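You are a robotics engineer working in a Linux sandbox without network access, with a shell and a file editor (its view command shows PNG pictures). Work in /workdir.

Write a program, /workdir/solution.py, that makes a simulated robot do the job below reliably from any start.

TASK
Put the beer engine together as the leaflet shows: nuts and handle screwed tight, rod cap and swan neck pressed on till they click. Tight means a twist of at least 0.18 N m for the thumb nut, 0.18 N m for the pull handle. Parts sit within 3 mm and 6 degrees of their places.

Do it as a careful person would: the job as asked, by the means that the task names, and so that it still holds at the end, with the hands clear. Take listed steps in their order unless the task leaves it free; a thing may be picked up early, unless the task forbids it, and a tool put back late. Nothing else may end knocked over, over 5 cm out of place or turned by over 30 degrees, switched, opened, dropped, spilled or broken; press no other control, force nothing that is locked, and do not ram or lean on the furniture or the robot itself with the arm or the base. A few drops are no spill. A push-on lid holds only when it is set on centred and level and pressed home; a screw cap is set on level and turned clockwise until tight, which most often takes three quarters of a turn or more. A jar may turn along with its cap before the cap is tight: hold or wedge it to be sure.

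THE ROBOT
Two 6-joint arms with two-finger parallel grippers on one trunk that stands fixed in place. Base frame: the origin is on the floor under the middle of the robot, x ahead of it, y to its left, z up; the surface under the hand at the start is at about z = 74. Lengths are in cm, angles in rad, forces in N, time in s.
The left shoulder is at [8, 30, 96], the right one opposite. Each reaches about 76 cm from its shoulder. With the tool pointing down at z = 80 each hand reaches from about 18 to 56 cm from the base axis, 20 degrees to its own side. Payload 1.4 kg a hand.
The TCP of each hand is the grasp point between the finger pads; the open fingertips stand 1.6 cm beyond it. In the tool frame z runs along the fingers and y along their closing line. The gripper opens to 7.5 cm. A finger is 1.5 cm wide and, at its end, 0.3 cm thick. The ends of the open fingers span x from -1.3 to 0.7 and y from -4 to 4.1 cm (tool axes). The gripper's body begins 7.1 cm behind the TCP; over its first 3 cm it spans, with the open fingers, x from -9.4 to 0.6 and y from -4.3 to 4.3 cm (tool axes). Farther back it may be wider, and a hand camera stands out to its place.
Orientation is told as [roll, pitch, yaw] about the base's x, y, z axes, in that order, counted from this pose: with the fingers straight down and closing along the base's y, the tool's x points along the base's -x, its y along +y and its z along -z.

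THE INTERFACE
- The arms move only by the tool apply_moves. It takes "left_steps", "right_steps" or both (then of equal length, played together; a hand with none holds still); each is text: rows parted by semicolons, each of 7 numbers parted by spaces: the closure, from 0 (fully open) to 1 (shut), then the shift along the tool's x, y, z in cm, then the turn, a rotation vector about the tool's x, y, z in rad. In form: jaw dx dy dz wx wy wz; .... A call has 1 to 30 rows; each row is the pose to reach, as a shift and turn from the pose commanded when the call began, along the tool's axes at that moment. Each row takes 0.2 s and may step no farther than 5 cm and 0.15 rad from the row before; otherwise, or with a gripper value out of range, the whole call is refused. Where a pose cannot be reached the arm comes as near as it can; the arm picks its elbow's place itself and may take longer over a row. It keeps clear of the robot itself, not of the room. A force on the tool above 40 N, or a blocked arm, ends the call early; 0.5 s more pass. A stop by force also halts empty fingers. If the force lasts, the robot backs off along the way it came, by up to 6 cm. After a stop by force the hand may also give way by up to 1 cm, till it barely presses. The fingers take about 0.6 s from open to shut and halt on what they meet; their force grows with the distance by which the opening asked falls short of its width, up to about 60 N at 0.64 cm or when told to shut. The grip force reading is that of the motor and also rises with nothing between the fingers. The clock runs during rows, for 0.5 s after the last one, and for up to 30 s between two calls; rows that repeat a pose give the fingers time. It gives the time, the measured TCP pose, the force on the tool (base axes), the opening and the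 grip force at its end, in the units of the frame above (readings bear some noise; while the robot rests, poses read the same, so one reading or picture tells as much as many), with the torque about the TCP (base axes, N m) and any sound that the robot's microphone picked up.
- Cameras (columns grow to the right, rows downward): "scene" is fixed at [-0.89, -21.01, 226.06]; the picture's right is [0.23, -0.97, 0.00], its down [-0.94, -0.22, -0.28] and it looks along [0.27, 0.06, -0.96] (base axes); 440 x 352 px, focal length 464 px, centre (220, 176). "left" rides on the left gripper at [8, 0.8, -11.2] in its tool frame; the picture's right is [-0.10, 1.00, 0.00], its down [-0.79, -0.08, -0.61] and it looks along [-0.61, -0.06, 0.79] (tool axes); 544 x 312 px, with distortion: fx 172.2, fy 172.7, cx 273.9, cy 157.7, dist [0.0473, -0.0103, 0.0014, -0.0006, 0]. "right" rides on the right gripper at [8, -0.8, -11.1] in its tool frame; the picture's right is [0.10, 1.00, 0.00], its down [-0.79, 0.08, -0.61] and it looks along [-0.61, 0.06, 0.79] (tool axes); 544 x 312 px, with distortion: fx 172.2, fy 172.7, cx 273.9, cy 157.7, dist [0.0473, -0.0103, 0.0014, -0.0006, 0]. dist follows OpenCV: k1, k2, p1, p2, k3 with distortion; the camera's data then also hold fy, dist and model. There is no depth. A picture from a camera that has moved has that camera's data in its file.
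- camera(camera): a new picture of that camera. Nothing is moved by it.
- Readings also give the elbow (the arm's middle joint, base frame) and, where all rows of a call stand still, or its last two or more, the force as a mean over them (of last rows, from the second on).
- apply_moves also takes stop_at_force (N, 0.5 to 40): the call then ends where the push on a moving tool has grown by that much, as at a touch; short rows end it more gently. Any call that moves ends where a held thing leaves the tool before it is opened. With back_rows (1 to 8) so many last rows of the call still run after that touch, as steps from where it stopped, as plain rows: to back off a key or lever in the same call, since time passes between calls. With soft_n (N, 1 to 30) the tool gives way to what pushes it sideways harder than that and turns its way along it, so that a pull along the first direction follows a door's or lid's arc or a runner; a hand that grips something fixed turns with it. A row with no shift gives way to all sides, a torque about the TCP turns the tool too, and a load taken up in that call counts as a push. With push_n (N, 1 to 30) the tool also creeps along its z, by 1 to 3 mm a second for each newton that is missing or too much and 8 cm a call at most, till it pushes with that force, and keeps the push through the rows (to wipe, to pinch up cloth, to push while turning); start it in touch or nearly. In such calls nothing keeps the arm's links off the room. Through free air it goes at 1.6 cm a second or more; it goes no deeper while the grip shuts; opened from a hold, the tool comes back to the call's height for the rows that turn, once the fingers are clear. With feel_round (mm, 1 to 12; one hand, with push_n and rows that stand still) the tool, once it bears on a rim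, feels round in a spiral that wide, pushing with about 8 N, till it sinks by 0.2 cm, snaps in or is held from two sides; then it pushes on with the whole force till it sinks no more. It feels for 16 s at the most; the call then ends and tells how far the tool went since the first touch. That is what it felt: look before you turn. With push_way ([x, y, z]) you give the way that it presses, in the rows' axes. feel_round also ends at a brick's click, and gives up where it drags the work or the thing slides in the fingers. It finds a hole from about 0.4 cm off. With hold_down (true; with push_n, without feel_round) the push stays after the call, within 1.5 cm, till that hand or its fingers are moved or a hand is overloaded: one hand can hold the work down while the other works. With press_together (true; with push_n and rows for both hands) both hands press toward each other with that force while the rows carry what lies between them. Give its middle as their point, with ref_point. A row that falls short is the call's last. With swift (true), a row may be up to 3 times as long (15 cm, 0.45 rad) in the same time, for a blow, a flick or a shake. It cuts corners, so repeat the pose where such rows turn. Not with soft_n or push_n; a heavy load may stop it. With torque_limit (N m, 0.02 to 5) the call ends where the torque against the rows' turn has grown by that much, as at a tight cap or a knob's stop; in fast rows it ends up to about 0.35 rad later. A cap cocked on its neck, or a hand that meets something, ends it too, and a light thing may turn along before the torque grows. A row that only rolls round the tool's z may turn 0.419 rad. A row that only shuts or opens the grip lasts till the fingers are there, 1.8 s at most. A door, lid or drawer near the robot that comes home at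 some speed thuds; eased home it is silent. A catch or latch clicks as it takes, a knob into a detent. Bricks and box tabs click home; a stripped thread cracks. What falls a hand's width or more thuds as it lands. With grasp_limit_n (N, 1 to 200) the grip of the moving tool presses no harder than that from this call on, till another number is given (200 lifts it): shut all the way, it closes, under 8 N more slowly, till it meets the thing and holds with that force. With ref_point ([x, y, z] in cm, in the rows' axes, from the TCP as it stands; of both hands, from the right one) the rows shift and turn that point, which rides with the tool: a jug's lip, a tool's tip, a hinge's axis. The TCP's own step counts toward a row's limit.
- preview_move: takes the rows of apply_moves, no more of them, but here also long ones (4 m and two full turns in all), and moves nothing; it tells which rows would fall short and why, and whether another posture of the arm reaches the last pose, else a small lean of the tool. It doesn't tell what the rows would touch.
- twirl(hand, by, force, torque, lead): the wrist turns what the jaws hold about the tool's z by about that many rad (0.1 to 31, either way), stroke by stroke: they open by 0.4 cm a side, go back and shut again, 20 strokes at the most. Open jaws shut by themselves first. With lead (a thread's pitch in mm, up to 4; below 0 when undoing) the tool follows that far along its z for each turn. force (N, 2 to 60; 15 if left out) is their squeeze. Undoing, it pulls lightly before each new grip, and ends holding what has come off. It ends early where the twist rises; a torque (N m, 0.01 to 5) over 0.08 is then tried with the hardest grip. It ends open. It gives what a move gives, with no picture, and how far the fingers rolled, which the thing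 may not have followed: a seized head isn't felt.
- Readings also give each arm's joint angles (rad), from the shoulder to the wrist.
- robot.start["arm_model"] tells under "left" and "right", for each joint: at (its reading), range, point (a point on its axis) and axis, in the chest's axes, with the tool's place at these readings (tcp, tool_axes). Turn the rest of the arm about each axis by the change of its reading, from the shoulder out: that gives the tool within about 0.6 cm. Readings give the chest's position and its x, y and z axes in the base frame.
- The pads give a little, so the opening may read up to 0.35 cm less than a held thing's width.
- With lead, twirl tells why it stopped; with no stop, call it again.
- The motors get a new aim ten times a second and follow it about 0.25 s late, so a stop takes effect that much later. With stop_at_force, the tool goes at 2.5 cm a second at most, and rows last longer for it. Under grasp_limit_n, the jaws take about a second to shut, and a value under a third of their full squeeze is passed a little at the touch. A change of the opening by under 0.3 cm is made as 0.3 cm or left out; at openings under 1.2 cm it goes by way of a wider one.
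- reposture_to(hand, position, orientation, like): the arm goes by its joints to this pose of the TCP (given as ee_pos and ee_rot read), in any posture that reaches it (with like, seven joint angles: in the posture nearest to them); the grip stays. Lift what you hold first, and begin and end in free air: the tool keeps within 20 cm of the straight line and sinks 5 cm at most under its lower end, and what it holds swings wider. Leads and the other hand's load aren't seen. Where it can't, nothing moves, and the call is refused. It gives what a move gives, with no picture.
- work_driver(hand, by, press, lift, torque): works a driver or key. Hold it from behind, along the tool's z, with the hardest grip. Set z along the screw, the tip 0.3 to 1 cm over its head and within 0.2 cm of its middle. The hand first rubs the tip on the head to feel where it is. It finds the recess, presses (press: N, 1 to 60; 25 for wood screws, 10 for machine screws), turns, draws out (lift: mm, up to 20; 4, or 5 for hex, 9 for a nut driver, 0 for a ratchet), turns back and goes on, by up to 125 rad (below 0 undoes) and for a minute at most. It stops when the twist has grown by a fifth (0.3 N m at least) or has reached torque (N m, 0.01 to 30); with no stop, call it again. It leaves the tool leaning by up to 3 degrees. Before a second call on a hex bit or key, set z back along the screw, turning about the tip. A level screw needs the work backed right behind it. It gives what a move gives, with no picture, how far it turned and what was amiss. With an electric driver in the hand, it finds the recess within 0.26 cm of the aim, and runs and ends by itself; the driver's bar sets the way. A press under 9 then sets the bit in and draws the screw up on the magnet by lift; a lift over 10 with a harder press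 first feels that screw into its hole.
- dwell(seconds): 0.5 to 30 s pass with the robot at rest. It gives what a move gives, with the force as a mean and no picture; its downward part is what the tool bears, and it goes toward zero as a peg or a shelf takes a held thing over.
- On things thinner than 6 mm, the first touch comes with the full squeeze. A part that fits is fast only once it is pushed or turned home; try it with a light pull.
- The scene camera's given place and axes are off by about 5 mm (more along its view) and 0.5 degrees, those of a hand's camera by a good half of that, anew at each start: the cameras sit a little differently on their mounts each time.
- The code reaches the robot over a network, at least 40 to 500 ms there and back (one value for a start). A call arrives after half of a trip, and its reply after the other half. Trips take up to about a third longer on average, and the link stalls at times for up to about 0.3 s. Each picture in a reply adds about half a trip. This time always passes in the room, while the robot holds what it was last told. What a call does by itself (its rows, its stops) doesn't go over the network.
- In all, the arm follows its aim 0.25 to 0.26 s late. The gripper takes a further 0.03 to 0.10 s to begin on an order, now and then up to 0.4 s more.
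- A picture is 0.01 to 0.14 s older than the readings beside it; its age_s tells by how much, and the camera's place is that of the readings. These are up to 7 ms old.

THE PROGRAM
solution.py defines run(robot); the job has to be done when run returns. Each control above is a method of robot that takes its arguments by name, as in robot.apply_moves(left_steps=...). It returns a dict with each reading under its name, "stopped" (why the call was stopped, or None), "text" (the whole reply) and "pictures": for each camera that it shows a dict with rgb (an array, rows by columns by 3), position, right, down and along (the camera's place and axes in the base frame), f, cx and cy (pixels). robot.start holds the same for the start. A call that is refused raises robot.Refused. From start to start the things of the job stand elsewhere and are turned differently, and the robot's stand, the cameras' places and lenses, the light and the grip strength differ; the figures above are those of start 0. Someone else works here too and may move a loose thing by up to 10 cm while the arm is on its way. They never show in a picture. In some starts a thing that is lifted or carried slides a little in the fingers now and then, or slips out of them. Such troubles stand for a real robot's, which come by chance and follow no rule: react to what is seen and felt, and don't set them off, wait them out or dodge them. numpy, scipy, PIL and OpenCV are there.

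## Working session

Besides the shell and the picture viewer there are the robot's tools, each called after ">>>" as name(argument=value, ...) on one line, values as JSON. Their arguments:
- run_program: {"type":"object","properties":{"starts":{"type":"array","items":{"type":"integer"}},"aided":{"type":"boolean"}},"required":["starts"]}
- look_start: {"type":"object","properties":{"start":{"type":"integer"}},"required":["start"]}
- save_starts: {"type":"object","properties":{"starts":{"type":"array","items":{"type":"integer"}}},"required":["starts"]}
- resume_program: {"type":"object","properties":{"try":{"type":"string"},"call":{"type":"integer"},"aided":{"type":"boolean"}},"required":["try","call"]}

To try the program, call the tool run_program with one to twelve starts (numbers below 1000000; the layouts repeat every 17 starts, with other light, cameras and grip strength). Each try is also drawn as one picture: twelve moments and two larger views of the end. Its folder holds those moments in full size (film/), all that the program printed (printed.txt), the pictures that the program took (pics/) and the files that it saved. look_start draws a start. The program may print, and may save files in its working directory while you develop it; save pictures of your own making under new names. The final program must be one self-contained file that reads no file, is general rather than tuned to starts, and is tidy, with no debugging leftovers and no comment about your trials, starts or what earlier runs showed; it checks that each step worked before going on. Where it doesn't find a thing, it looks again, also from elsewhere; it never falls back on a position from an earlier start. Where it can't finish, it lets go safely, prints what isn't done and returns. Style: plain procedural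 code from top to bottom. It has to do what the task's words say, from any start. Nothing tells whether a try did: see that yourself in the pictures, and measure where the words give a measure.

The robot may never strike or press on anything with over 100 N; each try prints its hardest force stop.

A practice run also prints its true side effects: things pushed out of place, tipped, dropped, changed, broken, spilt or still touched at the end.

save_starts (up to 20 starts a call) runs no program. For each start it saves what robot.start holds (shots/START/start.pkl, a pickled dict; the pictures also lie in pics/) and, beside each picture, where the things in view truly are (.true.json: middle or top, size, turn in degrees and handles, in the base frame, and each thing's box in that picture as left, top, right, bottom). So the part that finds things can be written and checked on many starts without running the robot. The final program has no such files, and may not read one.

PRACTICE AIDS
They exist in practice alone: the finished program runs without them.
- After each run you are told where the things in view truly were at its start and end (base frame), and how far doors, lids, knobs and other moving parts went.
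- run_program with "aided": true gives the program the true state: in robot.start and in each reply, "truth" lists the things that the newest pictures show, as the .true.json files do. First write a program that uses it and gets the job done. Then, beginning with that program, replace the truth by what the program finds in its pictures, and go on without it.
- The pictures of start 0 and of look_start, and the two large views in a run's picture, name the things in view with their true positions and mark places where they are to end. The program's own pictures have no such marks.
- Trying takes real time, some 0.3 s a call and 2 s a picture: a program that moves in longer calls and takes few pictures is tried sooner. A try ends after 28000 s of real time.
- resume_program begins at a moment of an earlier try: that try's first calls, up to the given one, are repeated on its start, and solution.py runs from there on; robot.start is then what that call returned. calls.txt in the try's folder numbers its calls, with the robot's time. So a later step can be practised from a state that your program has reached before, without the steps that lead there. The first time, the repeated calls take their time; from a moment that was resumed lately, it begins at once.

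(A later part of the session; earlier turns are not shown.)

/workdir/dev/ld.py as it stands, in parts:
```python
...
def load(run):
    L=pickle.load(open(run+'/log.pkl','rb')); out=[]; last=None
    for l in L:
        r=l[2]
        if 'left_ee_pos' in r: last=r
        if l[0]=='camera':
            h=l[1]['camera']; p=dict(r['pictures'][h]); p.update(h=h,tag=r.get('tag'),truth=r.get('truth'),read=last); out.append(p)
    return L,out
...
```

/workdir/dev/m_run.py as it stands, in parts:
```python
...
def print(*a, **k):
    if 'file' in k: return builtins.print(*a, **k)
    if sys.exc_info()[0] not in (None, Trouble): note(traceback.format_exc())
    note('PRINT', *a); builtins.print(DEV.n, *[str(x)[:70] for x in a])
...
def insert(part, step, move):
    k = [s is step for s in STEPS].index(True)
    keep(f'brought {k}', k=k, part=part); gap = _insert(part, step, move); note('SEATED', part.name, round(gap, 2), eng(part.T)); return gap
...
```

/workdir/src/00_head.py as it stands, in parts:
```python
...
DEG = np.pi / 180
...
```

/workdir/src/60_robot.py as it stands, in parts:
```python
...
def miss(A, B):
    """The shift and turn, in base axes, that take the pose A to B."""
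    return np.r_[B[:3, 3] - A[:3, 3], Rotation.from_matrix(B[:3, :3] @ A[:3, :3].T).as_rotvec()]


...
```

```bash
cd /workdir && cat src/85_seat.py src/86_finish.py src/88_steps.py
```

```text
# ---------------------------------------------------------------- seating parts

def named(name):
    return next((thing for thing in world.things if thing.name == name), None)


def target(step, move, gap):
    """The pose of the part when it is the gap short of its seat, for one or many gaps."""
    off = np.zeros(3)
    if step.support and np.max(gap) > step.guided:
        off = (carry(step.support.T, [step.mate]) - carry(world.engine @ step.support.seat, [step.mate]))[0] * (1, 1, 0)
    return pose(off + np.multiply.outer(gap, way_out(step))) @ move.place


def hold_at(arm, place):
    """The tool pose that puts the held part at a pose."""
    return place @ inverse(arm.load.in_hand)


def gap_of(step, move, T=None):
    """How far a pose of the part is from the seat; without a pose, by the arm's readings."""
    T = now(move.arm) @ move.arm.load.in_hand if T is None else T
    return (T - move.place)[:3, 3] @ way_out(step)


def choose_stand(part, step, move):
    """Picks how the hand will stand at the seat, by how the part truly sits in it."""
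    G, widths, worth = held_grips(part)
    score, tools, backs = seat_stands(move.arm, part, step, G, widths)
    score *= worth * (length((G - G[0])[:, :3, 3]) < 0.5) * (pace(G, G[0]) < 4)
    if score.max() <= 0:
        raise Trouble(f"the {part.name} sits badly in the hand")
    best = np.unravel_index(score.argmax(), score.shape)
    move.place, move.back = tools[best] @ inverse(G[best[1]]), backs[best]


def bring(part, step, move):
    """Carries the part to before its seat and posts the other hand as a watcher."""
    arm, first = move.arm, step.entries[0]
    check_load(arm)
    arm.stand = arm.base
    choose_stand(part, step, move)
    places = target(step, move, [first, 0, first + 1.5])
    tools = hold_at(arm, places)
    travel(arm, tools[2])
    swept = [turned(tools[1], places[1], angle) for angle in np.arange(1, step.sweep, 5) * 5 * DEG]
    post_watcher(other(arm), part, places[:2], [*tools, pose(move.back) @ tools[1], *swept])
    check_load(arm)
    measure(arm, step.support, afresh=True)


def line_up(step, move, gap, within=0.12, rounds=3):
    """Brings the held part straight before its seat, by what both cameras show.

    It always comes in along the way to the seat, so that the joints' friction acts as it will further on.
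    """
    arm = move.arm
    for gain in (0.9, 0.6, 0.6, 0.6)[:rounds]:
        goals = hold_at(arm, target(step, move, gap + np.array([0.4, 0.25, 0.1, 0])))
        send(arm, np.concatenate([straight(now(arm), goals[0], 0.8), goals]))
        learn_lag(arm, goals[-1], gain)
        measure(arm, step.support)
        error = miss(arm.load.T, target(step, move, gap))
        if length(np.cross(error[:3], way_out(step))) < within and length(error[3:]) < 0.025:
            return


def advance(step, move, gap, most, aside=(0, 0, 0)):
    """Moves the held part along its way until the readings put it at the gap, or the most force does not move it."""
    arm, way = move.arm, -way_out(step)
    soft, force, here = softness(arm, way), 0, gap_of(step, move)
    told, bearing = here, 0
    while here > gap + 0.08 and not world.clicked:
        goal = max(here - min(0.7, most * soft), gap)
        limit = most - (here - goal) / soft
        force, rows = min(force, limit), int(abs(told - goal) / 0.16) + 2
        send(arm, hold_at(arm, pose(aside) @ target(step, move, np.linspace(told, goal, rows)[1:])),
             np.outer(np.linspace(bearing, force, rows)[1:], way))
        gone, here, told, bearing = here - gap_of(step, move), gap_of(step, move), goal, force
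        if gone < 0.1 and force > limit - 1:
            return
        force = max(force + 0.8 * (here - goal) / soft + 2.5 * (gone < 0.05), 0)


def seen_gap(part, step, move):
    """Eases the push, which bends the arm, and measures the gap in new pictures."""
    if move.arm.bearing > 7:
        glide(move.arm, hold_at(move.arm, target(step, move, gap_of(step, move))))
    measure(move.arm, step.support, bearing=True)
    return gap_of(step, move, part.T)


def enter(part, step, move, entry):
    """Tries with light touches until the part has found the hole or peg that it meets at this gap."""
    line_up(step, move, entry + 0.3)
    for attempt in range(8):
        aside = np.cross(world.chance.normal(0, min(0.03 * attempt, 0.12), 3), way_out(step))
        for most in (7 + attempt / 2, 14):
            advance(step, move, max(entry - 1, -0.15) - 0.04 * (most - 7), most, aside)
            gap = seen_gap(part, step, move)
            if gap < max(entry - 0.5, step.home) or world.clicked:
                return gap
            if gap > entry - 0.25:
                break
        line_up(step, move, entry + 0.3, rounds=2)
        if attempt > 1 and not part.sure:
            break
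    raise Trouble(f"the {part.name} does not find its way in")


def insert(part, step, move):
    """Leads the part past each place where it has to enter, and on till it is home; gives the gap that is left."""
    move.arm.way_back = (step.entries[0] + 1) * way_out(step)
    gap = enter(part, step, move, step.entries[0])
    for entry in step.entries[1:]:
        advance(step, move, entry + 0.7, 10)
        gap = enter(part, step, move, entry)
    for most in (10, 18, 26):
        if not world.clicked and (gap > step.home or most == 10 and step.finish is release):
            advance(step, move, gap_of(step, move) - max(gap, 0) - 0.03 * most, most)
            gap = seen_gap(part, step, move)
    if gap > step.home + 0.5 * step.pressed and not world.clicked:
        raise Trouble(f"the {part.name} does not go home")
    return gap


def check_seat(part):
    """Finds a part that was let go at its seat with both cameras; it may sit askew."""
    views = [look(arm) for arm in world.arms]
    for view in views:
        locate(view, CAMERA_PLAY, part)
    sights = [(view, cover(view, part)) for view in views]
    found = fit(sights, part.shape, part.T, part.T @ pose(part.kind.middle), (0.12, 0.12, 0.22, 0.03, 0.03, 0.03), 5, True)
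    askew = fit(sights, part.shape, part.T, part.T, (0.25, 0.25, 0.5, 0.13, 0.13, 0.06), 8, True)
    found = askew if askew.score > found.score + 0.08 else found
    part.T, found.views = found.T, views
    return found


# ---------------------------------------------------------------- making parts fast

PITCH, STROKE_LOSS, LOOSE, TIGHT = 0.1, 6 * DEG, 0.12, 0.3


def release(part, step, move):
    """Eases the push on a seated part and lets go of it."""
    glide(move.arm, hold_at(move.arm, target(step, move, gap_of(step, move, part.T))))
    let_go(move.arm, move, step.wider)


def hook(part, step, move):
    """Draws the ring's low side against the boss, lowers its high side past the boss's rim and lets it fall."""
    arm, drawn = move.arm, pose(-0.28 * unit(move.place[:3, 2] * (1, 1, 0))) @ move.place
    level = pose(drawn[:3, 3] - 0.3 * EZ, upright_to(drawn[:3, 2]).T @ drawn[:3, :3])
    tools = hold_at(arm, between(drawn, level, np.linspace(0, 0.85, 6)))
    free = np.cumprod(ease(arm, shift(z=0.6) @ tools, move.width + step.wider, obstacles()) > 0)
    send(arm, np.concatenate([straight(now(arm), tools[0], 0.1), tools[:free.sum()]]))
    let_go(arm, move, step.wider)


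def tamp(part):
    """Strokes the ring's high side down with the shut fingers, best laid across its wall, for as long as it sits askew."""
    arm, seat = part.move.arm, world.engine @ part.seat
    aside, swing, tilt = (a.ravel() * DEG for a in np.meshgrid(range(-40, 41, 10), range(0, 360, 15), range(10, 70, 5)))
    for out in (2.82, 2.72, 2.9):
        part.T = seat
        off, part.T = inverse(seat) @ check_seat(part).T, seat
        if off[2, 3] < 0.3 and off[2, 2] > np.cos(6 * DEG) or length(off[:2, 3]) > 0.8:
            return
        tips = pose(np.outer(0.3 * np.maximum(np.sin(swing), 0), EY)) @ pose([[(0, out, 3.4)], [(0, out, 2.7)], [(0, out + 0.1, 1)]])
        strokes = (seat @ spin(EZ, np.arctan2(off[0, 2], -off[1, 2]) + aside) @ tips
                   @ spin(EZ, swing) @ spin(EY, -tilt) @ pose(axes=DOWN) @ shift(-0.47, 0, -1.55))
        score = np.min([ease(arm, shift(z=0.1) @ tools, 0, obstacles(part), 0.35) for tools in strokes], 0)
        if score.max() <= 0:
            break
        above, near, down = strokes[:, np.argmax(score * np.cos(aside) * (1.3 + np.sin(swing)))]
        set_jaws(arm, 0)
        travel(arm, above)
        arm.way_back = 2.5 * EZ
        find_hand(arm, CAMERA_PLAY, part)
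        glide(arm, near, 0.3)
        learn_lag(arm, near, 0.7)
        send(arm, between(near, down, np.linspace(0, 1, 12)), np.outer(np.maximum(np.linspace(-2, 3, 12), 0), -EZ))
        back_off(arm)
    part.doubts += 1


def press(part, step, move):
    """Presses the held part on, straight and ever harder, until it clicks. The wrist may give out at the hardest pushes."""
    arm, way, across = move.arm, -way_out(step), np.zeros(3)
    goal = hold_at(arm, target(step, move, gap_of(step, move, part.T) - 0.2))
    for force in range(11, 39, 3):
        if not world.clicked:
            with suppress(Trouble):
                send(arm, [goal] * 2, force * way + across)
                across += 0.5 * (arm.force - (arm.force @ way) * way)
    if not world.clicked:
        raise Trouble(f"the {part.name} does not click")
    seen_gap(part, step, move)
    release(part, step, move)


def hand_at(move, angle):
    """The tool round a threaded part, after one or many clockwise turns."""
    return turned(move.place @ shift(z=0.15) @ move.G, move.place, angle)


def turning_arc(part, move):
    """The turns between which the open hand keeps clear."""
    turns = np.arange(-10, 76, 2.5) * DEG
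    free = ease(move.arm, hand_at(move, turns), move.width + 0.7, obstacles(part))
    blocked = free < min(0.45, 0.8 * free[4])
    turns = turns[~blocked & (np.cumsum(blocked) == np.cumsum(blocked)[4])]
    return turns[0], max(turns[-1], turns[0] + 12 * DEG)


def start_thread(part, step, move):
    """Sets the held part on its thread, gives it a first turn and opens the hand round it."""
    arm = move.arm
    advance(step, move, gap_of(step, move) - 0.5, 8)
    tool = hold_at(arm, target(step, move, seen_gap(part, step, move)))
    move.place, move.held, arm.load, arm.way_back = target(step, move, 0), arm.width, None, move.back
    send(arm, turned(tool, move.place, np.arange(0, turning_arc(part, move)[1], 4 * DEG)))
    set_jaws(arm, move.width + 0.6)


def wind(part, move, way):
    """Turns a part by about this way down its thread, in light strokes; ends open."""
    sense, angle = np.sign(way), abs(way) / PITCH * 2 * np.pi
    start, end = turning_arc(part, move)[::int(sense)]
    count = int(angle / (abs(end - start) - STROKE_LOSS)) + 1
    forth = np.linspace(start, start + sense * (angle / count + STROKE_LOSS), int(abs(end - start) / 0.14) + 2)
    stroke = np.r_[forth[-2::-1], start - 0.01 * sense, forth[1:], forth[-1] + 0.01 * sense]
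    wide, shut = 1 - (move.width + 0.6) / OPEN, 1 - (move.held - 0.17) / OPEN
    jaws, each = np.r_[[wide] * (len(forth) - 1), [shut] * len(forth), wide], max(30 // len(stroke), 1)
    glide(move.arm, hand_at(move, forth[-1]))
    for done in range(0, count, each):
        repeats = min(each, count - done)
        send(move.arm, hand_at(move, np.tile(stroke, repeats)), jaws=np.tile(jaws, repeats), grasp_limit_n=200)
        learn_lag(move.arm, hand_at(move, stroke[-1]), 0.3)
    part.T = shift(z=-way) @ part.T


def thread_gap(part, move):
    """How far a part on its thread still is from its seat."""
    found = check_seat(part)
    off = inverse(move.place) @ found.T
    if found.score < 0.08 or length(off[:2, 3]) > 0.6 or off[2, 2] < np.cos(9 * DEG):
        raise Trouble(f"the {part.name} is not on its thread")
    part.T = move.place @ shift(z=off[2, 3])
    return off[2, 3]


def run_down(part, move):
    """Turns a part down its thread until it is nearly seated."""
    gap = thread_gap(part, move)
    for _ in range(int(gap / 0.15) + 3):
        way = min(gap - LOOSE, 0.2)
        if way > 0.025:
            wind(part, move, way)
            gap = (gap - way + thread_gap(part, move)) / 2
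    if gap > LOOSE + 0.2:
        part.doubts += 1
        raise Trouble(f"the {part.name} does not run down its thread")


def tighten(part, move, torque):
    """Turns a part with the hardest grip until it stands up to the torque right at the start of a stroke."""
    arm, (start, end) = move.arm, turning_arc(part, move)
    for _ in range(int(25 / (end - start)) + 3):
        glide(arm, hand_at(move, start))
        settle(arm, hand_at(move, start), 0.1, 1)
        set_jaws(arm, 0, grasp_limit_n=200)
        if arm.width < move.held - 0.5:
            raise Trouble(f"the hand missed the {part.name}")
        tight = send(arm, hand_at(move, start + np.arange(1, 6) * 1.2 * DEG), torque_limit=torque)["stopped"]
        if not tight:
            send(arm, hand_at(move, np.arange(start + 7 * DEG, end, 2 * DEG)[:30]), torque_limit=0.8 * torque)
        set_jaws(arm, move.width + 0.6)
        if tight:
            return
    raise Trouble(f"the {part.name} does not get tight")


def leave(move):
    """Takes the open hand off a threaded part."""
    glide(move.arm, hand_at(move, 0))
    back_off(move.arm)
    resync(move.arm)


def reach_for(part, move):
    """Brings the open hand back round a threaded part, and the other hand to where it sees it."""
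    arm, tool = move.arm, hand_at(move, 0)
    arm.stand = arm.base
    travel(arm, pose(move.back) @ tool, min(move.width + 0.8, OPEN))
    post_watcher(other(arm), part, part.T[None], [*hand_at(move, np.linspace(*turning_arc(part, move), 4)), now(arm)])
    arm.way_back = move.back
    for share, play in ((0.4, None), (0, CAMERA_PLAY)):
        find_hand(arm, play, part)
        glide(arm, pose(share * move.back) @ tool, 0.7)
        learn_lag(arm, pose(share * move.back) @ tool, 0.7)


def screw(part, torque=0):
    """Runs a part down its thread, and tightens it if a torque is given; ends with the hand round it."""
    if part.move.arm.way_back is None:
        reach_for(part, part.move)
    run_down(part, part.move)
    if torque:
        tighten(part, part.move, torque)


def screw_loosely(part):
    """Runs the first nut down to just above the head, which it would lever up if it bore on it alone."""
    screw(part)
    head = named("cylinder head")
    dip, head.T = -(inverse(world.engine) @ check_seat(head).T)[2, 1], world.engine @ head.seat
    if dip > 1.5 * DEG:
        wind(part, part.move, -0.8 * dip - 0.05)
    leave(part.move)


def screw_pair(part):
    """Makes the second nut snug, then tightens the first and the second in turn."""
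    first = next(thing for thing in world.things if thing.name == part.name and thing is not part)
    for nut, torque in ((part, 0.4 * TIGHT), (first, TIGHT), (part, TIGHT)):
        screw(nut, torque)
        leave(nut.move)


def screw_tight(part):
    screw(part, TIGHT)
    leave(part.move)


# ---------------------------------------------------------------- the leaflet's steps

def new_step(name, seat, entries, home=0.25, finish=release, fasten=None, wider=0.7, on=None, mate=None, guided=-9,
             leans=np.eye(4)[None]):
    """A step puts a part on its seat, a pose in the engine frame, coming in along the seat's z.

    Entries are the distances from the seat at which it has to find a hole or a peg, and it is home when
    it is that near. Where it goes onto another part, the mate is the point of that part which it meets,
    and which guides it down to the given distance.
    """
    return SimpleNamespace(name=name, seat=seat, entries=entries, home=home, finish=finish, fasten=fasten, wider=wider,
                           on=on, mate=mate, guided=guided, leans=leans, pressed=finish is press,
                           sweep=16 if finish is start_thread else 1)


def hinged(*degrees):
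    """Leans about a part's near edge."""
    return shift(y=-2.8) @ spin(EX, np.array(degrees) * DEG) @ shift(y=2.8)


STEPS = [
    new_step("sealing ring", shift(z=2.07), [0.45], 0.3, hook, tamp, wider=0.9,
             leans=ROUND[::4] @ shift(0, -0.2, 1.45) @ spin(EX, 7 * DEG)),
    new_step("inlet poppet", shift(z=2.5), [1.02], wider=0.6),
    new_step("pump cylinder", shift(z=2.57), [0.95], wider=0.8),
    new_step("piston", shift(z=3.78), [6.3], 0.35, wider=0.8, on="pump cylinder", mate=(0, 0, 7.5)),
    new_step("cylinder head", shift(z=9.76), [6.0, 2.49], wider=0.8),
    new_step("thumb nut", shift(0, STUD, 11.31), [1.3], 0.95, start_thread, screw_loosely),
    new_step("thumb nut", shift(0, -STUD, 11.31), [1.3], 0.95, start_thread, screw_pair),
    new_step("gland bush", shift(z=10.32), [5.48, 3.18, 0.98], on="piston", mate=(0, 0, 11), guided=1.8),
    new_step("rocker arm", shift(POST, 0, 13.56), [2.35], 0.3),
    new_step("rod cap", shift(z=14.62), [1.2], 0.8, press, on="piston", mate=(0, 0, 11.9)),
    new_step("pivot pin", shift(POST, 2.39, 14.74) @ SIDEWAYS, [4.35]),
    new_step("drip catcher", shift(TRAY, 0, 2.07), [0.62], leans=hinged(0, 5, 10, 15, 20)),
    new_step("swan neck", shift(OUTLET, 0, 10.76), [1.57], 0.3, press, wider=0.8, on="cylinder head", mate=(OUTLET, 0, 2.5)),
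    new_step("pump clip", shift(POST, 0, 15.91), [2.78, 1.14], 0.35, on="rocker arm", mate=(0, 0, 3.5),
             leans=np.concatenate([hinged(0, 3) @ spin(EZ, yaw * DEG) for yaw in (-3, 0, 3)])),
    new_step("pull handle", shift(POST, 0, 17.12), [1.57], 1.0, start_thread, screw_tight, on="rocker arm", mate=(0, 0, 5)),
]
```

```bash
cd /workdir && cat dev/lib.py | head -40; cat > tmp/flex.py <<'E'
import sys; sys.path.insert(0,'dev')
from lib import *
import pickle
np.set_printoptions(precision=2, suppress=True, linewidth=170)
rows=[]
for s in (21,24):
    rec=pickle.load(open(f'runs/048_start{s}/flex.pkl','rb'))
    for side in ('left','right'):
      for tilt in (35,60):
        R=[r for r in rec if r['side']==side and r['tilt']==tilt]
        if not R: continue
        print(s,side,tilt, 'q',R[0]['q'])
        d0=R[0]['true']-R[0]['q']; e0=R[0]['aim']-R[0]['read']
        for r in R:
            if r['f'] in (0,6,12,20,24):
                m=miss(r['now'],r['tool']); m0=miss(R[1]['tool'],r['tool'])
                print(' f',r['f'],'aim-read deg',(r['aim']-r['read'])/DEG,'flex deg',(r['true']-r['q']-d0)/DEG,'truemove',m0[:3],m0[3:]/DEG)
E
OMP_NUM_THREADS=1 python3 tmp/flex.py
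```

```text
# offline: src + hooks
import glob,pickle,json,time,sys
for f in sorted(glob.glob('/workdir/src/*.py')): exec(compile(open(f).read(),f,'exec'))
exec(open('/workdir/dev/hooks.py').read())
note=lambda *a: print(*a)
keep=lambda *a,**k: None
def mosaic(ims,cols,out='/workdir/tmp/a.png'):
    h=max(i.shape[0] for i in ims);w=max(i.shape[1] for i in ims)
    ims=[cv2.copyMakeBorder(i,0,h-i.shape[0],0,w-i.shape[1],0) for i in ims]
    while len(ims)%cols: ims.append(np.zeros_like(ims[0]))
    cv2.imwrite(out,np.vstack([np.hstack(ims[i:i+cols]) for i in range(0,len(ims),cols)]))
21 left 35 q [-0.48  0.81  1.58  0.15  0.11 -0.18]
 f 0 aim-read deg [-0.02  0.27 -0.12 -0.06  0.18 -0.17] flex deg [ 0.04  0.06 -0.14  0.09 -0.07  0.05] truemove [0. 0. 0.] [0. 0. 0.]
 f 6 aim-read deg [ 0.06  0.69  0.21  2.56 -0.2  -0.23] flex deg [ 0.07 -0.09 -0.23  0.22  0.13 -0.11] truemove [-0.05  0.01  0.03] [0.13 0.11 0.15]
 f 12 aim-read deg [ 0.03  1.13  0.28  5.5  -0.52 -0.21] flex deg [ 0.   -0.32 -0.21  0.08  0.3  -0.16] truemove [-0.08  0.02  0.05] [ 0.07 -0.03  0.26]
 f 20 aim-read deg [-0.    1.64  0.59  8.5  -0.81 -0.2 ] flex deg [ 0.02 -0.4  -0.62 -0.3   0.42 -0.16] truemove [-0.07  0.02  0.05] [0.03 0.16 0.29]
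 f 24 aim-read deg [ 0.05  2.06  0.32 10.94 -1.04 -0.26] flex deg [ 0.07 -0.54 -0.54 -0.44  0.49 -0.21] truemove [-0.09  0.03  0.05] [-0.14 -0.16  0.31]
21 left 60 q [-0.13  0.76  1.99 -0.42 -0.77  0.58]
 f 0 aim-read deg [ 0.07  0.11  0.1  -0.23 -0.06 -0.02] flex deg [ 0.06 -0.1   0.03 -0.05  0.02 -0.07] truemove [0. 0. 0.] [0. 0. 0.]
 f 6 aim-read deg [0.06 0.44 0.23 3.74 1.82 0.04] flex deg [ 0.07 -0.22  0.03 -0.22 -0.11 -0.24] truemove [-0.03 -0.02  0.  ] [-0.21 -0.06  0.04]
 f 12 aim-read deg [ 0.04  0.94  0.32  7.19  3.32 -0.15] flex deg [-0.06 -0.33  0.09 -0.77 -0.17 -0.38] truemove [-0.07 -0.04  0.01] [-0.   -0.26  0.13]
 f 20 aim-read deg [ 0.07  1.32  0.79 11.07  5.78 -0.13] flex deg [-0.03 -0.53 -0.26 -1.1  -0.36 -0.33] truemove [-0.05 -0.06  0.01] [-0.03  0.09  0.02]
 f 24 aim-read deg [ 0.02  1.51  0.95 13.42  7.01 -0.23] flex deg [ 0.04 -0.58 -0.46 -1.03 -0.57 -0.12] truemove [-0.01  0.01  0.  ] [-0.02 -0.02 -0.14]
21 right 35 q [ 0.75  1.2   0.79  0.68 -0.4   0.67]
 f 0 aim-read deg [-0.14 -0.22  0.65 -0.58  0.31 -0.11] flex deg [-0.    0.06 -0.11  0.09  0.12  0.05] truemove [0. 0. 0.] [0. 0. 0.]
 f 6 aim-read deg [-0.04  0.63  0.28  2.45  0.63  0.01] flex deg [-0.05 -0.25  0.23 -0.26  0.    0.02] truemove [-0.01 -0.02  0.01] [0.46 0.12 0.29]
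 f 12 aim-read deg [-0.07  0.98  0.73  4.62  1.45 -0.15] flex deg [-0.06 -0.4   0.12 -0.49 -0.28  0.04] truemove [-0.   -0.02  0.01] [0.43 0.11 0.18]
 f 20 aim-read deg [-0.14  1.4   1.46  7.42  2.71 -0.29] flex deg [-0.07 -0.32 -0.56 -0.43 -0.69  0.16] truemove [ 0.04 -0.02 -0.03] [ 0.16  0.06 -0.05]
 f 24 aim-read deg [ 0.01  1.92  1.14  9.42  2.96 -0.35] flex deg [-0.03 -0.6  -0.36 -0.71 -0.73  0.18] truemove [ 0.03 -0.03 -0.02] [ 0.56  0.14 -0.01]
21 right 60 q [ 0.88  1.13  1.14  0.26 -0.9   0.85]
 f 0 aim-read deg [-0.04  0.    0.32 -0.21 -0.06 -0.01] flex deg [-0.11 -0.04 -0.2   0.35  0.13  0.03] truemove [0. 0. 0.] [0. 0. 0.]
 f 6 aim-read deg [-0.16  0.46  0.19  3.32  2.43 -0.32] flex deg [-0.12 -0.21 -0.18  0.23 -0.36  0.09] truemove [-0.03 -0.02 -0.06] [ 0.2  -0.53 -0.3 ]
 f 12 aim-read deg [-0.03  0.92  0.64  5.75  4.38 -0.31] flex deg [-0.07 -0.39 -0.14 -0.06 -0.64  0.26] truemove [-0.02 -0.02 -0.06] [ 0.34 -0.29 -0.24]
 f 20 aim-read deg [ 0.1   1.71  0.69  9.33  6.89 -0.56] flex deg [-0.08 -0.55 -0.59 -0.02 -0.92  0.4 ] truemove [-0.01 -0.03 -0.05] [ 0.72  0.12 -0.2 ]
 f 24 aim-read deg [ 0.04  1.94  1.08 11.05  8.35 -0.55] flex deg [-0.17 -0.72 -0.49 -0.15 -1.04  0.38] truemove [-0.01 -0.04 -0.06] [ 0.67  0.23 -0.12]
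24 left 35 q [-0.56  0.87  1.46  0.22  0.17 -0.26]
 f 0 aim-read deg [ 0.05  0.17  0.23 -0.55 -0.28  0.06] flex deg [-0.02 -0.1  -0.03  0.04  0.02 -0.06] truemove [0. 0. 0.] [0. 0. 0.]
 f 6 aim-read deg [-0.18  0.58  0.48  2.51 -0.31 -0.03] flex deg [-0.24 -0.3   0.08 -0.16  0.21 -0.06] truemove [-0. -0. -0.] [-0.02 -0.13 -0.13]
 f 12 aim-read deg [-0.01  1.13  0.45  5.56 -0.76  0.05] flex deg [-0.14 -0.4   0.01 -0.49  0.23 -0.08] truemove [-0.01  0.01 -0.  ] [ 0.01 -0.37 -0.03]
 f 20 aim-read deg [ 0.21  1.77  0.44  9.51 -1.19  0.09] flex deg [ 0.01 -0.5  -0.4  -0.64  0.33 -0.12] truemove [-0.02 -0.   -0.  ] [ 0.11 -0.51  0.02]
 f 24 aim-read deg [ 0.14  1.91  1.03 10.83 -1.35  0.11] flex deg [-0.07 -0.56 -0.48 -0.76  0.4  -0.15] truemove [-0.01 -0.   -0.  ] [ 0.28 -0.31  0.05]
24 left 60 q [-0.52  0.78  2.02 -0.7   0.01 -0.02]
 f 0 aim-read deg [ 0.03  0.25 -0.27  0.   -0.28  0.05] flex deg [ 0.   -0.27 -0.36  0.96 -0.25  0.06] truemove [0. 0. 0.] [0. 0. 0.]
 f 6 aim-read deg [ 0.22  0.59 -0.17  5.69 -0.25  0.08] flex deg [ 0.2  -0.42 -0.48  0.93 -0.35  0.02] truemove [-0.04  0.02 -0.03] [-0.05 -0.07 -0.05]
 f 12 aim-read deg [ 0.09  0.95  0.17 10.66 -0.04  0.06] flex deg [ 0.06 -0.58 -0.5   0.45 -0.22 -0.03] truemove [-0.05  0.01 -0.03] [ 0.01 -0.11 -0.09]
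 f 20 aim-read deg [ 0.26  1.49  0.65 16.86 -0.15  0.18] flex deg [ 0.15 -0.78 -0.75 -0.07 -0.19 -0.  ] truemove [-0.03  0.01 -0.03] [0.27 0.02 0.04]
 f 24 aim-read deg [ 0.11  1.72  0.92 19.96 -0.01  0.27] flex deg [ 0.02 -1.11 -0.6  -0.27 -0.05  0.02] truemove [-0.11  0.1  -0.03] [0.41 0.23 0.12]
24 right 35 q [ 0.64  1.1   1.01  0.52 -0.34  0.55]
 f 0 aim-read deg [ 0.12  0.13  0.26 -0.41 -0.19  0.24] flex deg [-0.12 -0.12  0.06  0.03  0.22 -0.07] truemove [0. 0. 0.] [0. 0. 0.]
 f 6 aim-read deg [ 0.01  1.02 -0.37  2.36  0.68  0.2 ] flex deg [-0.22 -0.15 -0.15  0.05  0.18 -0.02] truemove [-0.01 -0.01 -0.  ] [ 0.21 -0.26 -0.1 ]
 f 12 aim-read deg [-0.    1.47 -0.15  4.4   1.69  0.24] flex deg [-0.15 -0.36 -0.04 -0.16  0.05  0.05] truemove [-0.02 -0.   -0.  ] [ 0.12 -0.48 -0.18]
 f 20 aim-read deg [0.01 1.98 0.22 6.36 2.75 0.34] flex deg [-0.13 -0.62 -0.24 -0.66  0.1   0.03] truemove [-0.06  0.01  0.03] [ 0.09 -0.32 -0.03]
 f 24 aim-read deg [-0.    2.08  0.92  7.16  3.41  0.32] flex deg [-0.13 -0.55 -0.45 -0.68 -0.04  0.13] truemove [-0.01  0.   -0.  ] [-0.11 -0.28 -0.23]
24 right 60 q [ 0.78  1.04  1.36  0.02 -0.84  0.72]
 f 0 aim-read deg [ 0.07  0.2  -0.18  0.03 -0.06  0.06] flex deg [-0.1  -0.05 -0.18  0.25  0.15 -0.09] truemove [0. 0. 0.] [0. 0. 0.]
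 f 6 aim-read deg [ 0.06  0.66 -0.24  3.54  2.39  0.24] flex deg [-0.03 -0.15 -0.29  0.28 -0.09 -0.  ] truemove [-0.01 -0.01 -0.01] [ 0.01 -0.36 -0.08]
 f 12 aim-read deg [0.01 0.96 0.39 5.81 4.77 0.35] flex deg [-0.11 -0.44  0.01 -0.37 -0.02 -0.23] truemove [ 0.01 -0.03 -0.01] [-0.16 -0.29  0.12]
 f 20 aim-read deg [0.06 1.72 0.09 9.8  7.94 0.42] flex deg [-0.04 -0.49 -0.4  -0.81 -0.13 -0.22] truemove [ 0.01 -0.03 -0.01] [ 0.01 -0.56  0.12]
 f 24 aim-read deg [-0.04  1.84  0.89 10.77  9.53  0.39] flex deg [-0.07 -0.52 -0.55 -0.71 -0.36  0.06] truemove [-0.01 -0.01 -0.01] [-0.24 -0.36 -0.1 ]
```

```bash
cd /workdir && cat src/80_handle.py src/90_main.py
```

```text
# ---------------------------------------------------------------- taking and carrying parts

CAMERA_PLAY = np.array([0.12, 0.12, 0.12, 0.004, 0.004, 0.004])
SLID_PLAY = np.array([0.45, 0.08, 0.45, 0.03, 0.15, 0.03])
SEATED_PLAY = np.array([0.08, 0.08, 0.08, 0.006, 0.006, 0.015])


def centre_of(part):
    return pose(carry(part.T, [part.kind.middle])[0])


def sight(view, part, play, least):
    """Finds a resting part near where it is thought to be. A small miss is mostly the arm's own."""
    found = fit([(view, cover(view, part))], part.shape, part.T, centre_of(part), play, 5, True)
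    if found.count > 20 and found.score < least * 0.6 ** part.doubts:
        part.doubts += 1
        raise Trouble(f"the {part.name} is not where it was")
    back = pose((carry(part.T, [part.kind.middle]) - carry(found.T, [part.kind.middle]))[0] * (0.7, 0.7, 1))
    part.T, view.T, view.arm.stand = back @ found.T, back @ view.T, back @ view.arm.stand
    return found


def take(part, move):
    """Looks at a part, grips it as planned and lifts it."""
    arm, wide = move.arm, min(move.width + 1.4, OPEN)
    arm.stand, relative = arm.base, inverse(part.T) @ move.take
    before = pose(move.approach) @ move.take
    above = pose([(*(back * move.approach[:2]), up) for up in (7, 5, 3, 0) for back in (0, 0.6, 1.2)]) @ before
    travel(arm, above[np.argmax(ease(arm, above, wide, obstacles(), 1.5) > 0.5)], wide)
    found = sight(look(arm), part, (0.7, 0.7, 0.3, part.lean, part.lean, 0.1), 0.18)
    travel(arm, pose(move.approach) @ part.T @ relative)
    found = sight(look(arm), part, np.hstack([found.play, 0.06 * np.eye(6, 3)]), 0.15)
    arm.way_back = move.approach
    close = pose(0.2 * move.approach) @ part.T @ relative
    glide(arm, close, 0.9)
    learn_lag(arm, close, 0.7)
    sight(look(arm), part, np.hstack([found.play, 0.04 * np.eye(6, 3)]), 0.05)
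    goal = part.T @ relative
    glide(arm, goal, 0.3)
    settle(arm, goal, 0.15, 1)
    set_jaws(arm, 0, grasp_limit_n=part.kind.squeeze)
    if not -0.45 < arm.width - move.width < 0.25:
        raise Trouble(f"the hand shut to {arm.width} cm on the {part.name}")
    arm.load, part.in_hand, part.move, move.held = part, inverse(move.G), move, arm.width
    arm.way_back = part.lift
    glide(arm, pose(part.lift) @ goal, 1.2)
    arm.way_back, part.lift, part.lean, part.doubts = None, 2.5 * EZ, 0.008, 0


def holds(arm):
    return arm.load is not None and arm.width > arm.load.move.held - min(0.5, 0.5 * arm.load.move.held)


def grip_play(part):
    """How a held part may sit off its place in the hand; a small one is hardly turned by its weight."""
    lever = length(carry(part.in_hand, part.shape.edges[:, :3])[:, ::2]).max()
    roll = np.r_[0, 0, 0, 0.05 * (part.move.width in part.kind.rolls) * part.in_hand[:3, 2]]
    return np.linalg.cholesky(np.diag([0.15, 0.04, 0.15, 0.012, 0.005 * (lever + 1), 0.012]) ** 2 + np.outer(roll, roll))


def find_in_hand(part, views, give, expected):
    """Fits the held part to views. It is taken to have slid only where that suits them clearly better."""
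    sights, tool = [(view, cover(view, part)) for view in views], views[0].tool
    found = fit(sights, part.shape, tool @ part.in_hand, tool, give * grip_play(part), 4, True)
    if found.score < expected:
        slid = fit(sights, part.shape, tool @ part.in_hand, tool, SLID_PLAY, 8, True)
        found = slid if slid.score > found.score + 0.11 / len(views) else found
    part.T, part.in_hand, part.score = found.T, inverse(tool) @ found.T, found.score
    return found


def held_grips(part):
    """The grip on a held part as it was measured and on the way to the planned one, and how much each counts."""
    return between(inverse(part.in_hand), part.move.G, np.linspace(0, 1, 4)), np.full(4, part.move.width), 0.2 ** np.arange(4)


def check_grip(arm):
    if not holds(arm):
        raise Trouble(f"the {arm.load.name} slipped out of the hand")


def check_load(arm):
    """Finds how the part truly sits in the hand."""
    check_grip(arm)
    find_in_hand(arm.load, [look(arm)], 1, 0.25)


def locate(view, play, *without):
    """Corrects where a view was taken from by the engine in it; without play, as a new sighting."""
    camera = sight_engine(view) if play is None else None
    hiding, body = landmark(view, *without)
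    for doubt in [2.5 * CAMERA_PLAY] if play is None else [play, 2.5 * play]:
        if camera is None:
            found = fit([(view, hiding)], body, world.engine, pose(view.tool[:3, 3]), doubt, 4)
            camera = world.engine @ inverse(found.T) @ view.T if found.score > 0.27 and found.count > 50 else None
    if camera is not None:
        view.T, view.tool = camera, camera @ inverse(view.arm.mount)
        view.hands[0] = view.hands[0][0], view.tool


def find_hand(arm, play, *without):
    """Corrects where a hand is by the engine in a new picture of its camera."""
    view = look(arm)
    locate(view, play, *without)
    arm.stand = view.tool @ inverse(now(arm)) @ arm.stand


def measure(arm, support=None, afresh=False, bearing=False):
    """Finds both hands, the held part and what it is to sit on, all against the engine, in two new pictures.

    A hand that bears on something bends away from its readings, so its calibration stays as it is.
    """
    check_grip(arm)
    part, views = arm.load, [look(arm), look(other(arm))]
    locate(views[0], None if afresh else CAMERA_PLAY * (1, 1, 2.5 if bearing else 1, 1, 1, 1))
    if afresh:
        locate(views[1], None)
    views[1].hands[1] = views[0].hands[0]
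    find_in_hand(part, views, 1.4 if afresh or bearing else 0.7, 1 if afresh else 0.8 * part.score)
    frame = pose(part.T[:3, 3])

    def play(slot, T, doubt):
        out = np.zeros((6, 28))
        out[:, 6 * slot:6 * slot + 6] = untwist(inverse(frame) @ moved(frame, T, 1e-3 * doubt.T)).T / 1e-3
        return out

    cameras = [play(slot, view.tool, 0.5 * np.diag(CAMERA_PLAY)) for slot, view in enumerate(views)]
    bodies = [(part, cameras[0] + play(2, views[0].tool, 0.6 * grip_play(part)))]
    if support:
        bodies.append((support, play(3, centre_of(support), np.diag(SEATED_PLAY))))
    pairs, columns = [], iter(np.eye(28)[24:])
    for view, camera in zip(views, cameras):
        pairs.append((view, *landmark(view, support), world.engine, -camera))
        pairs += [(view, cover(view, thing), thing.shape, thing.T,
                   own - camera + np.outer(ray_play(view, thing.shape, thing.T, frame), next(columns)))
                  for thing, own in bodies]
    found = refine(pairs, frame, np.zeros(28), (2.5, 1.6, 1.4))
    for view, camera in zip(views, cameras):
        view.tool = moved(view.tool, frame, camera @ found.x)
        view.T = view.tool @ view.arm.mount
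        if not bearing:
            view.arm.stand = view.tool @ inverse(now(view.arm)) @ view.arm.stand
    for thing, own in bodies:
        thing.T = moved(thing.T, frame, own @ found.x)
    part.in_hand, side = inverse(views[0].tool) @ part.T, len(bodies) + 2
    part.sure = found.scores[side] > 0.13 or found.counts[side] < 25
    found.views = views
    return found


def put_down(part, move):
    """Sets the held part on the table and lets go."""
    arm = move.arm
    check_load(arm)
    goal = move.place @ inverse(part.in_hand)
    travel(arm, shift(z=2) @ goal)
    glide(arm, shift(z=0.5) @ goal)
    settle(arm, shift(z=0.5) @ goal, 0.12, 1)
    glide(arm, shift(z=-0.1) @ goal, 0.3)
    let_go(arm, move, 1.2)
    part.T = move.place


def lay_aside(part, move):
    """Puts the held part on the table, wherever the present grip allows."""
    (places, steady), (G, widths, worth) = table_places(part), held_grips(part)
    score, tools, backs = stands(move.arm, part, places, G, widths, 2.5 * EZ, 1.2, 3)
    if score.max() <= 0:
        raise Trouble(f"the {part.name} cannot be put down")
    best = np.unravel_index(np.argmax(score * steady * worth * world.chance.uniform(0.8, 1, score.shape)), score.shape)
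    move.place, move.back = tools[best] @ inverse(G[best[1]]), backs[best]
    put_down(part, move)


def let_go(arm, move, wider):
    arm.load, arm.way_back = None, move.back
    set_jaws(arm, min(move.width + wider, OPEN))
    back_off(arm)


def back_off(arm):
    """Draws the hand away from what its fingers are round."""
    way, arm.way_back = arm.way_back, None
    if way is not None:
        glide(arm, pose(way) @ now(arm), 1.0)


def free_hand(arm):
    """Draws a hand back from its work, and opens it first unless it holds its part."""
    if not holds(arm):
        arm.load = None
        if arm.way_back is not None:
            set_jaws(arm, min(arm.width + 0.8, OPEN))
    back_off(arm)
    resync(arm)


# ---------------------------------------------------------------- the job

def fetch(part, step):
    """Takes a part in a grip that can bring it to its seat, putting it down and gripping it anew where needed."""
    for _ in range(4):
        calibrate()
        move = plan_move(part, step)
        part.failures.append(move)
        take(part, move)
        part.failures.pop()
        if move.final:
            return
        put_down(part, move)
    raise Trouble(f"no grip brings the {part.name} to its place")


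def is_home(step, found):
    """Whether a fit shows a part on its seat. The ring may lean round the boss, as the cylinder pushes it down."""
    off = inverse(world.engine @ step.seat) @ found.T
    leaning = step.fasten is tamp and length(off[:2, 3]) < 0.25 and off[2, 3] < 1.15
    return found.score > 0.1 and (leaning or length(off[:3, 3]) < 0.5 and off[2, 2] > np.cos(9 * DEG))


def find_at_seat(part, step):
    """The best fit, in pictures from near by, of a part that is on its seat or stuck on its way there."""
    part.T = world.engine @ step.seat
    views = close_views(part)
    for view in views:
        locate(view, CAMERA_PLAY, part)
    read_colours(views, part)
    places = pose(np.outer(np.arange(0, step.entries[0] + 0.8, 0.6), way_out(step))) @ part.T
    straight_on, askew = (examine(views, part, places, (0.12, 0.12, 0.2, lean, lean, 0.04))[0] for lean in (0.02, 0.12))
    return askew if askew.score > straight_on.score + 0.06 else straight_on


def find_again(part, step):
    """Looks for a part that no hand holds: at its seat if it was last near there, and then all over the table."""
    calibrate()
    last, seat, part.placed = part.T, world.engine @ step.seat, False
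    found = find_at_seat(part, step) if length((last - seat)[:3, 3]) < step.entries[0] + 3 else SimpleNamespace(merit=0)
    if found.merit < 0.25:
        views = survey(table_views)
        learn_from(views)
        read_colours(views, part)
        look_closer(part, rank(views, part, [*guesses(views, part)] + [last] * (not found.merit)))
        if part.sure and part.merit > 1.3 * found.merit:
            if length((part.T - last)[:3, 3]) > 1.5:
                part.failures, part.lift, part.doubts = [], 2.5 * EZ, 0
            return
    if found.merit < 0.1:
        part.T = last
        raise Trouble(f"the {part.name} is not in sight")
    off = inverse(seat) @ found.T
    caught = length(off[:2, 3]) < 0.6 and off[2, 3] < 1.2 and (off[2, 2] > np.cos(9 * DEG) or step.fasten is tamp)
    part.placed = caught and part.doubts < 2 if step.fasten else is_home(step, found) and world.clicked >= step.pressed
    part.T, part.sure, part.lift, part.lean = found.T, True, (step.entries[0] + 1.5 - off[2, 3]) * way_out(step), 0.04


def recover(part, step):
    """After a mishap, draws the hands back. A part that sits well in the hand gets a second try; any other is looked for."""
    for arm in world.arms:
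        if arm.load and world.clicked:
            let_go(arm, part.move, step.wider)
        free_hand(arm)
    if any(arm.load for arm in world.arms):
        part.failures.append(part.move)
        if sum(move is part.move for move in part.failures) > part.sure:
            lay_aside(part, part.move)
            look_closer(part, [SimpleNamespace(T=part.T, merit=1)])
    else:
        for arm in world.arms:
            park(arm)
        find_again(part, step)


def carry_out(step, part):
    """Does one step of the leaflet and checks it, with several attempts."""
    part.seat, step.support, world.clicked = step.seat, named(step.on), False
    for attempt in range(9):
        try:
            if attempt or not part.sure:
                recover(part, step)
            if not part.placed:
                if not any(arm.load for arm in world.arms):
                    fetch(part, step)
                bring(part, step, part.move)
                insert(part, step, part.move)
                step.finish(part, step, part.move)
                part.placed, part.T = True, part.T if step.fasten else world.engine @ step.seat
            if step.fasten:
                step.fasten(part)
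            if not is_home(step, check_seat(part)):
                raise Trouble(f"the {part.name} is not on its seat")
            part.T = world.engine @ step.seat
            return
        except MISHAPS as trouble:
            print(f"{step.name}: {trouble}")
    raise Trouble(f"the {step.name} could not be fitted")


def clear_hands():
    """Puts down whatever is still held and takes both arms away."""
    for action in (free_hand, lambda arm: arm.load and lay_aside(arm.load, arm.load.move), park):
        for arm in world.arms:
            try:
                action(arm)
            except MISHAPS as trouble:
                print(f"clearing the hands: {trouble}")


def begin(robot):
    """Sets up the arms' records and surveys the table, again from elsewhere if something is not found."""
    world.robot, world.chance = robot, np.random.default_rng(0)
    world.arms = [new_arm(side, robot.start) for side in ("left", "right")]
    for _ in range(3):
        try:
            return get_bearings()
        except MISHAPS as trouble:
            print(f"survey: {trouble}")
    raise Trouble("the things were not found")


def run(robot):
    steps = list(STEPS)
    try:
        begin(robot)
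        while steps:
            carry_out(steps[0], next(thing for thing in world.things if thing.name == steps[0].name and not thing.placed))
            steps.pop(0)
        print("The beer engine is put together.")
    except Trouble as trouble:
        print(f"Stopped, as {trouble}. Not fitted: {', '.join(step.name for step in steps)}.")
    clear_hands()
```

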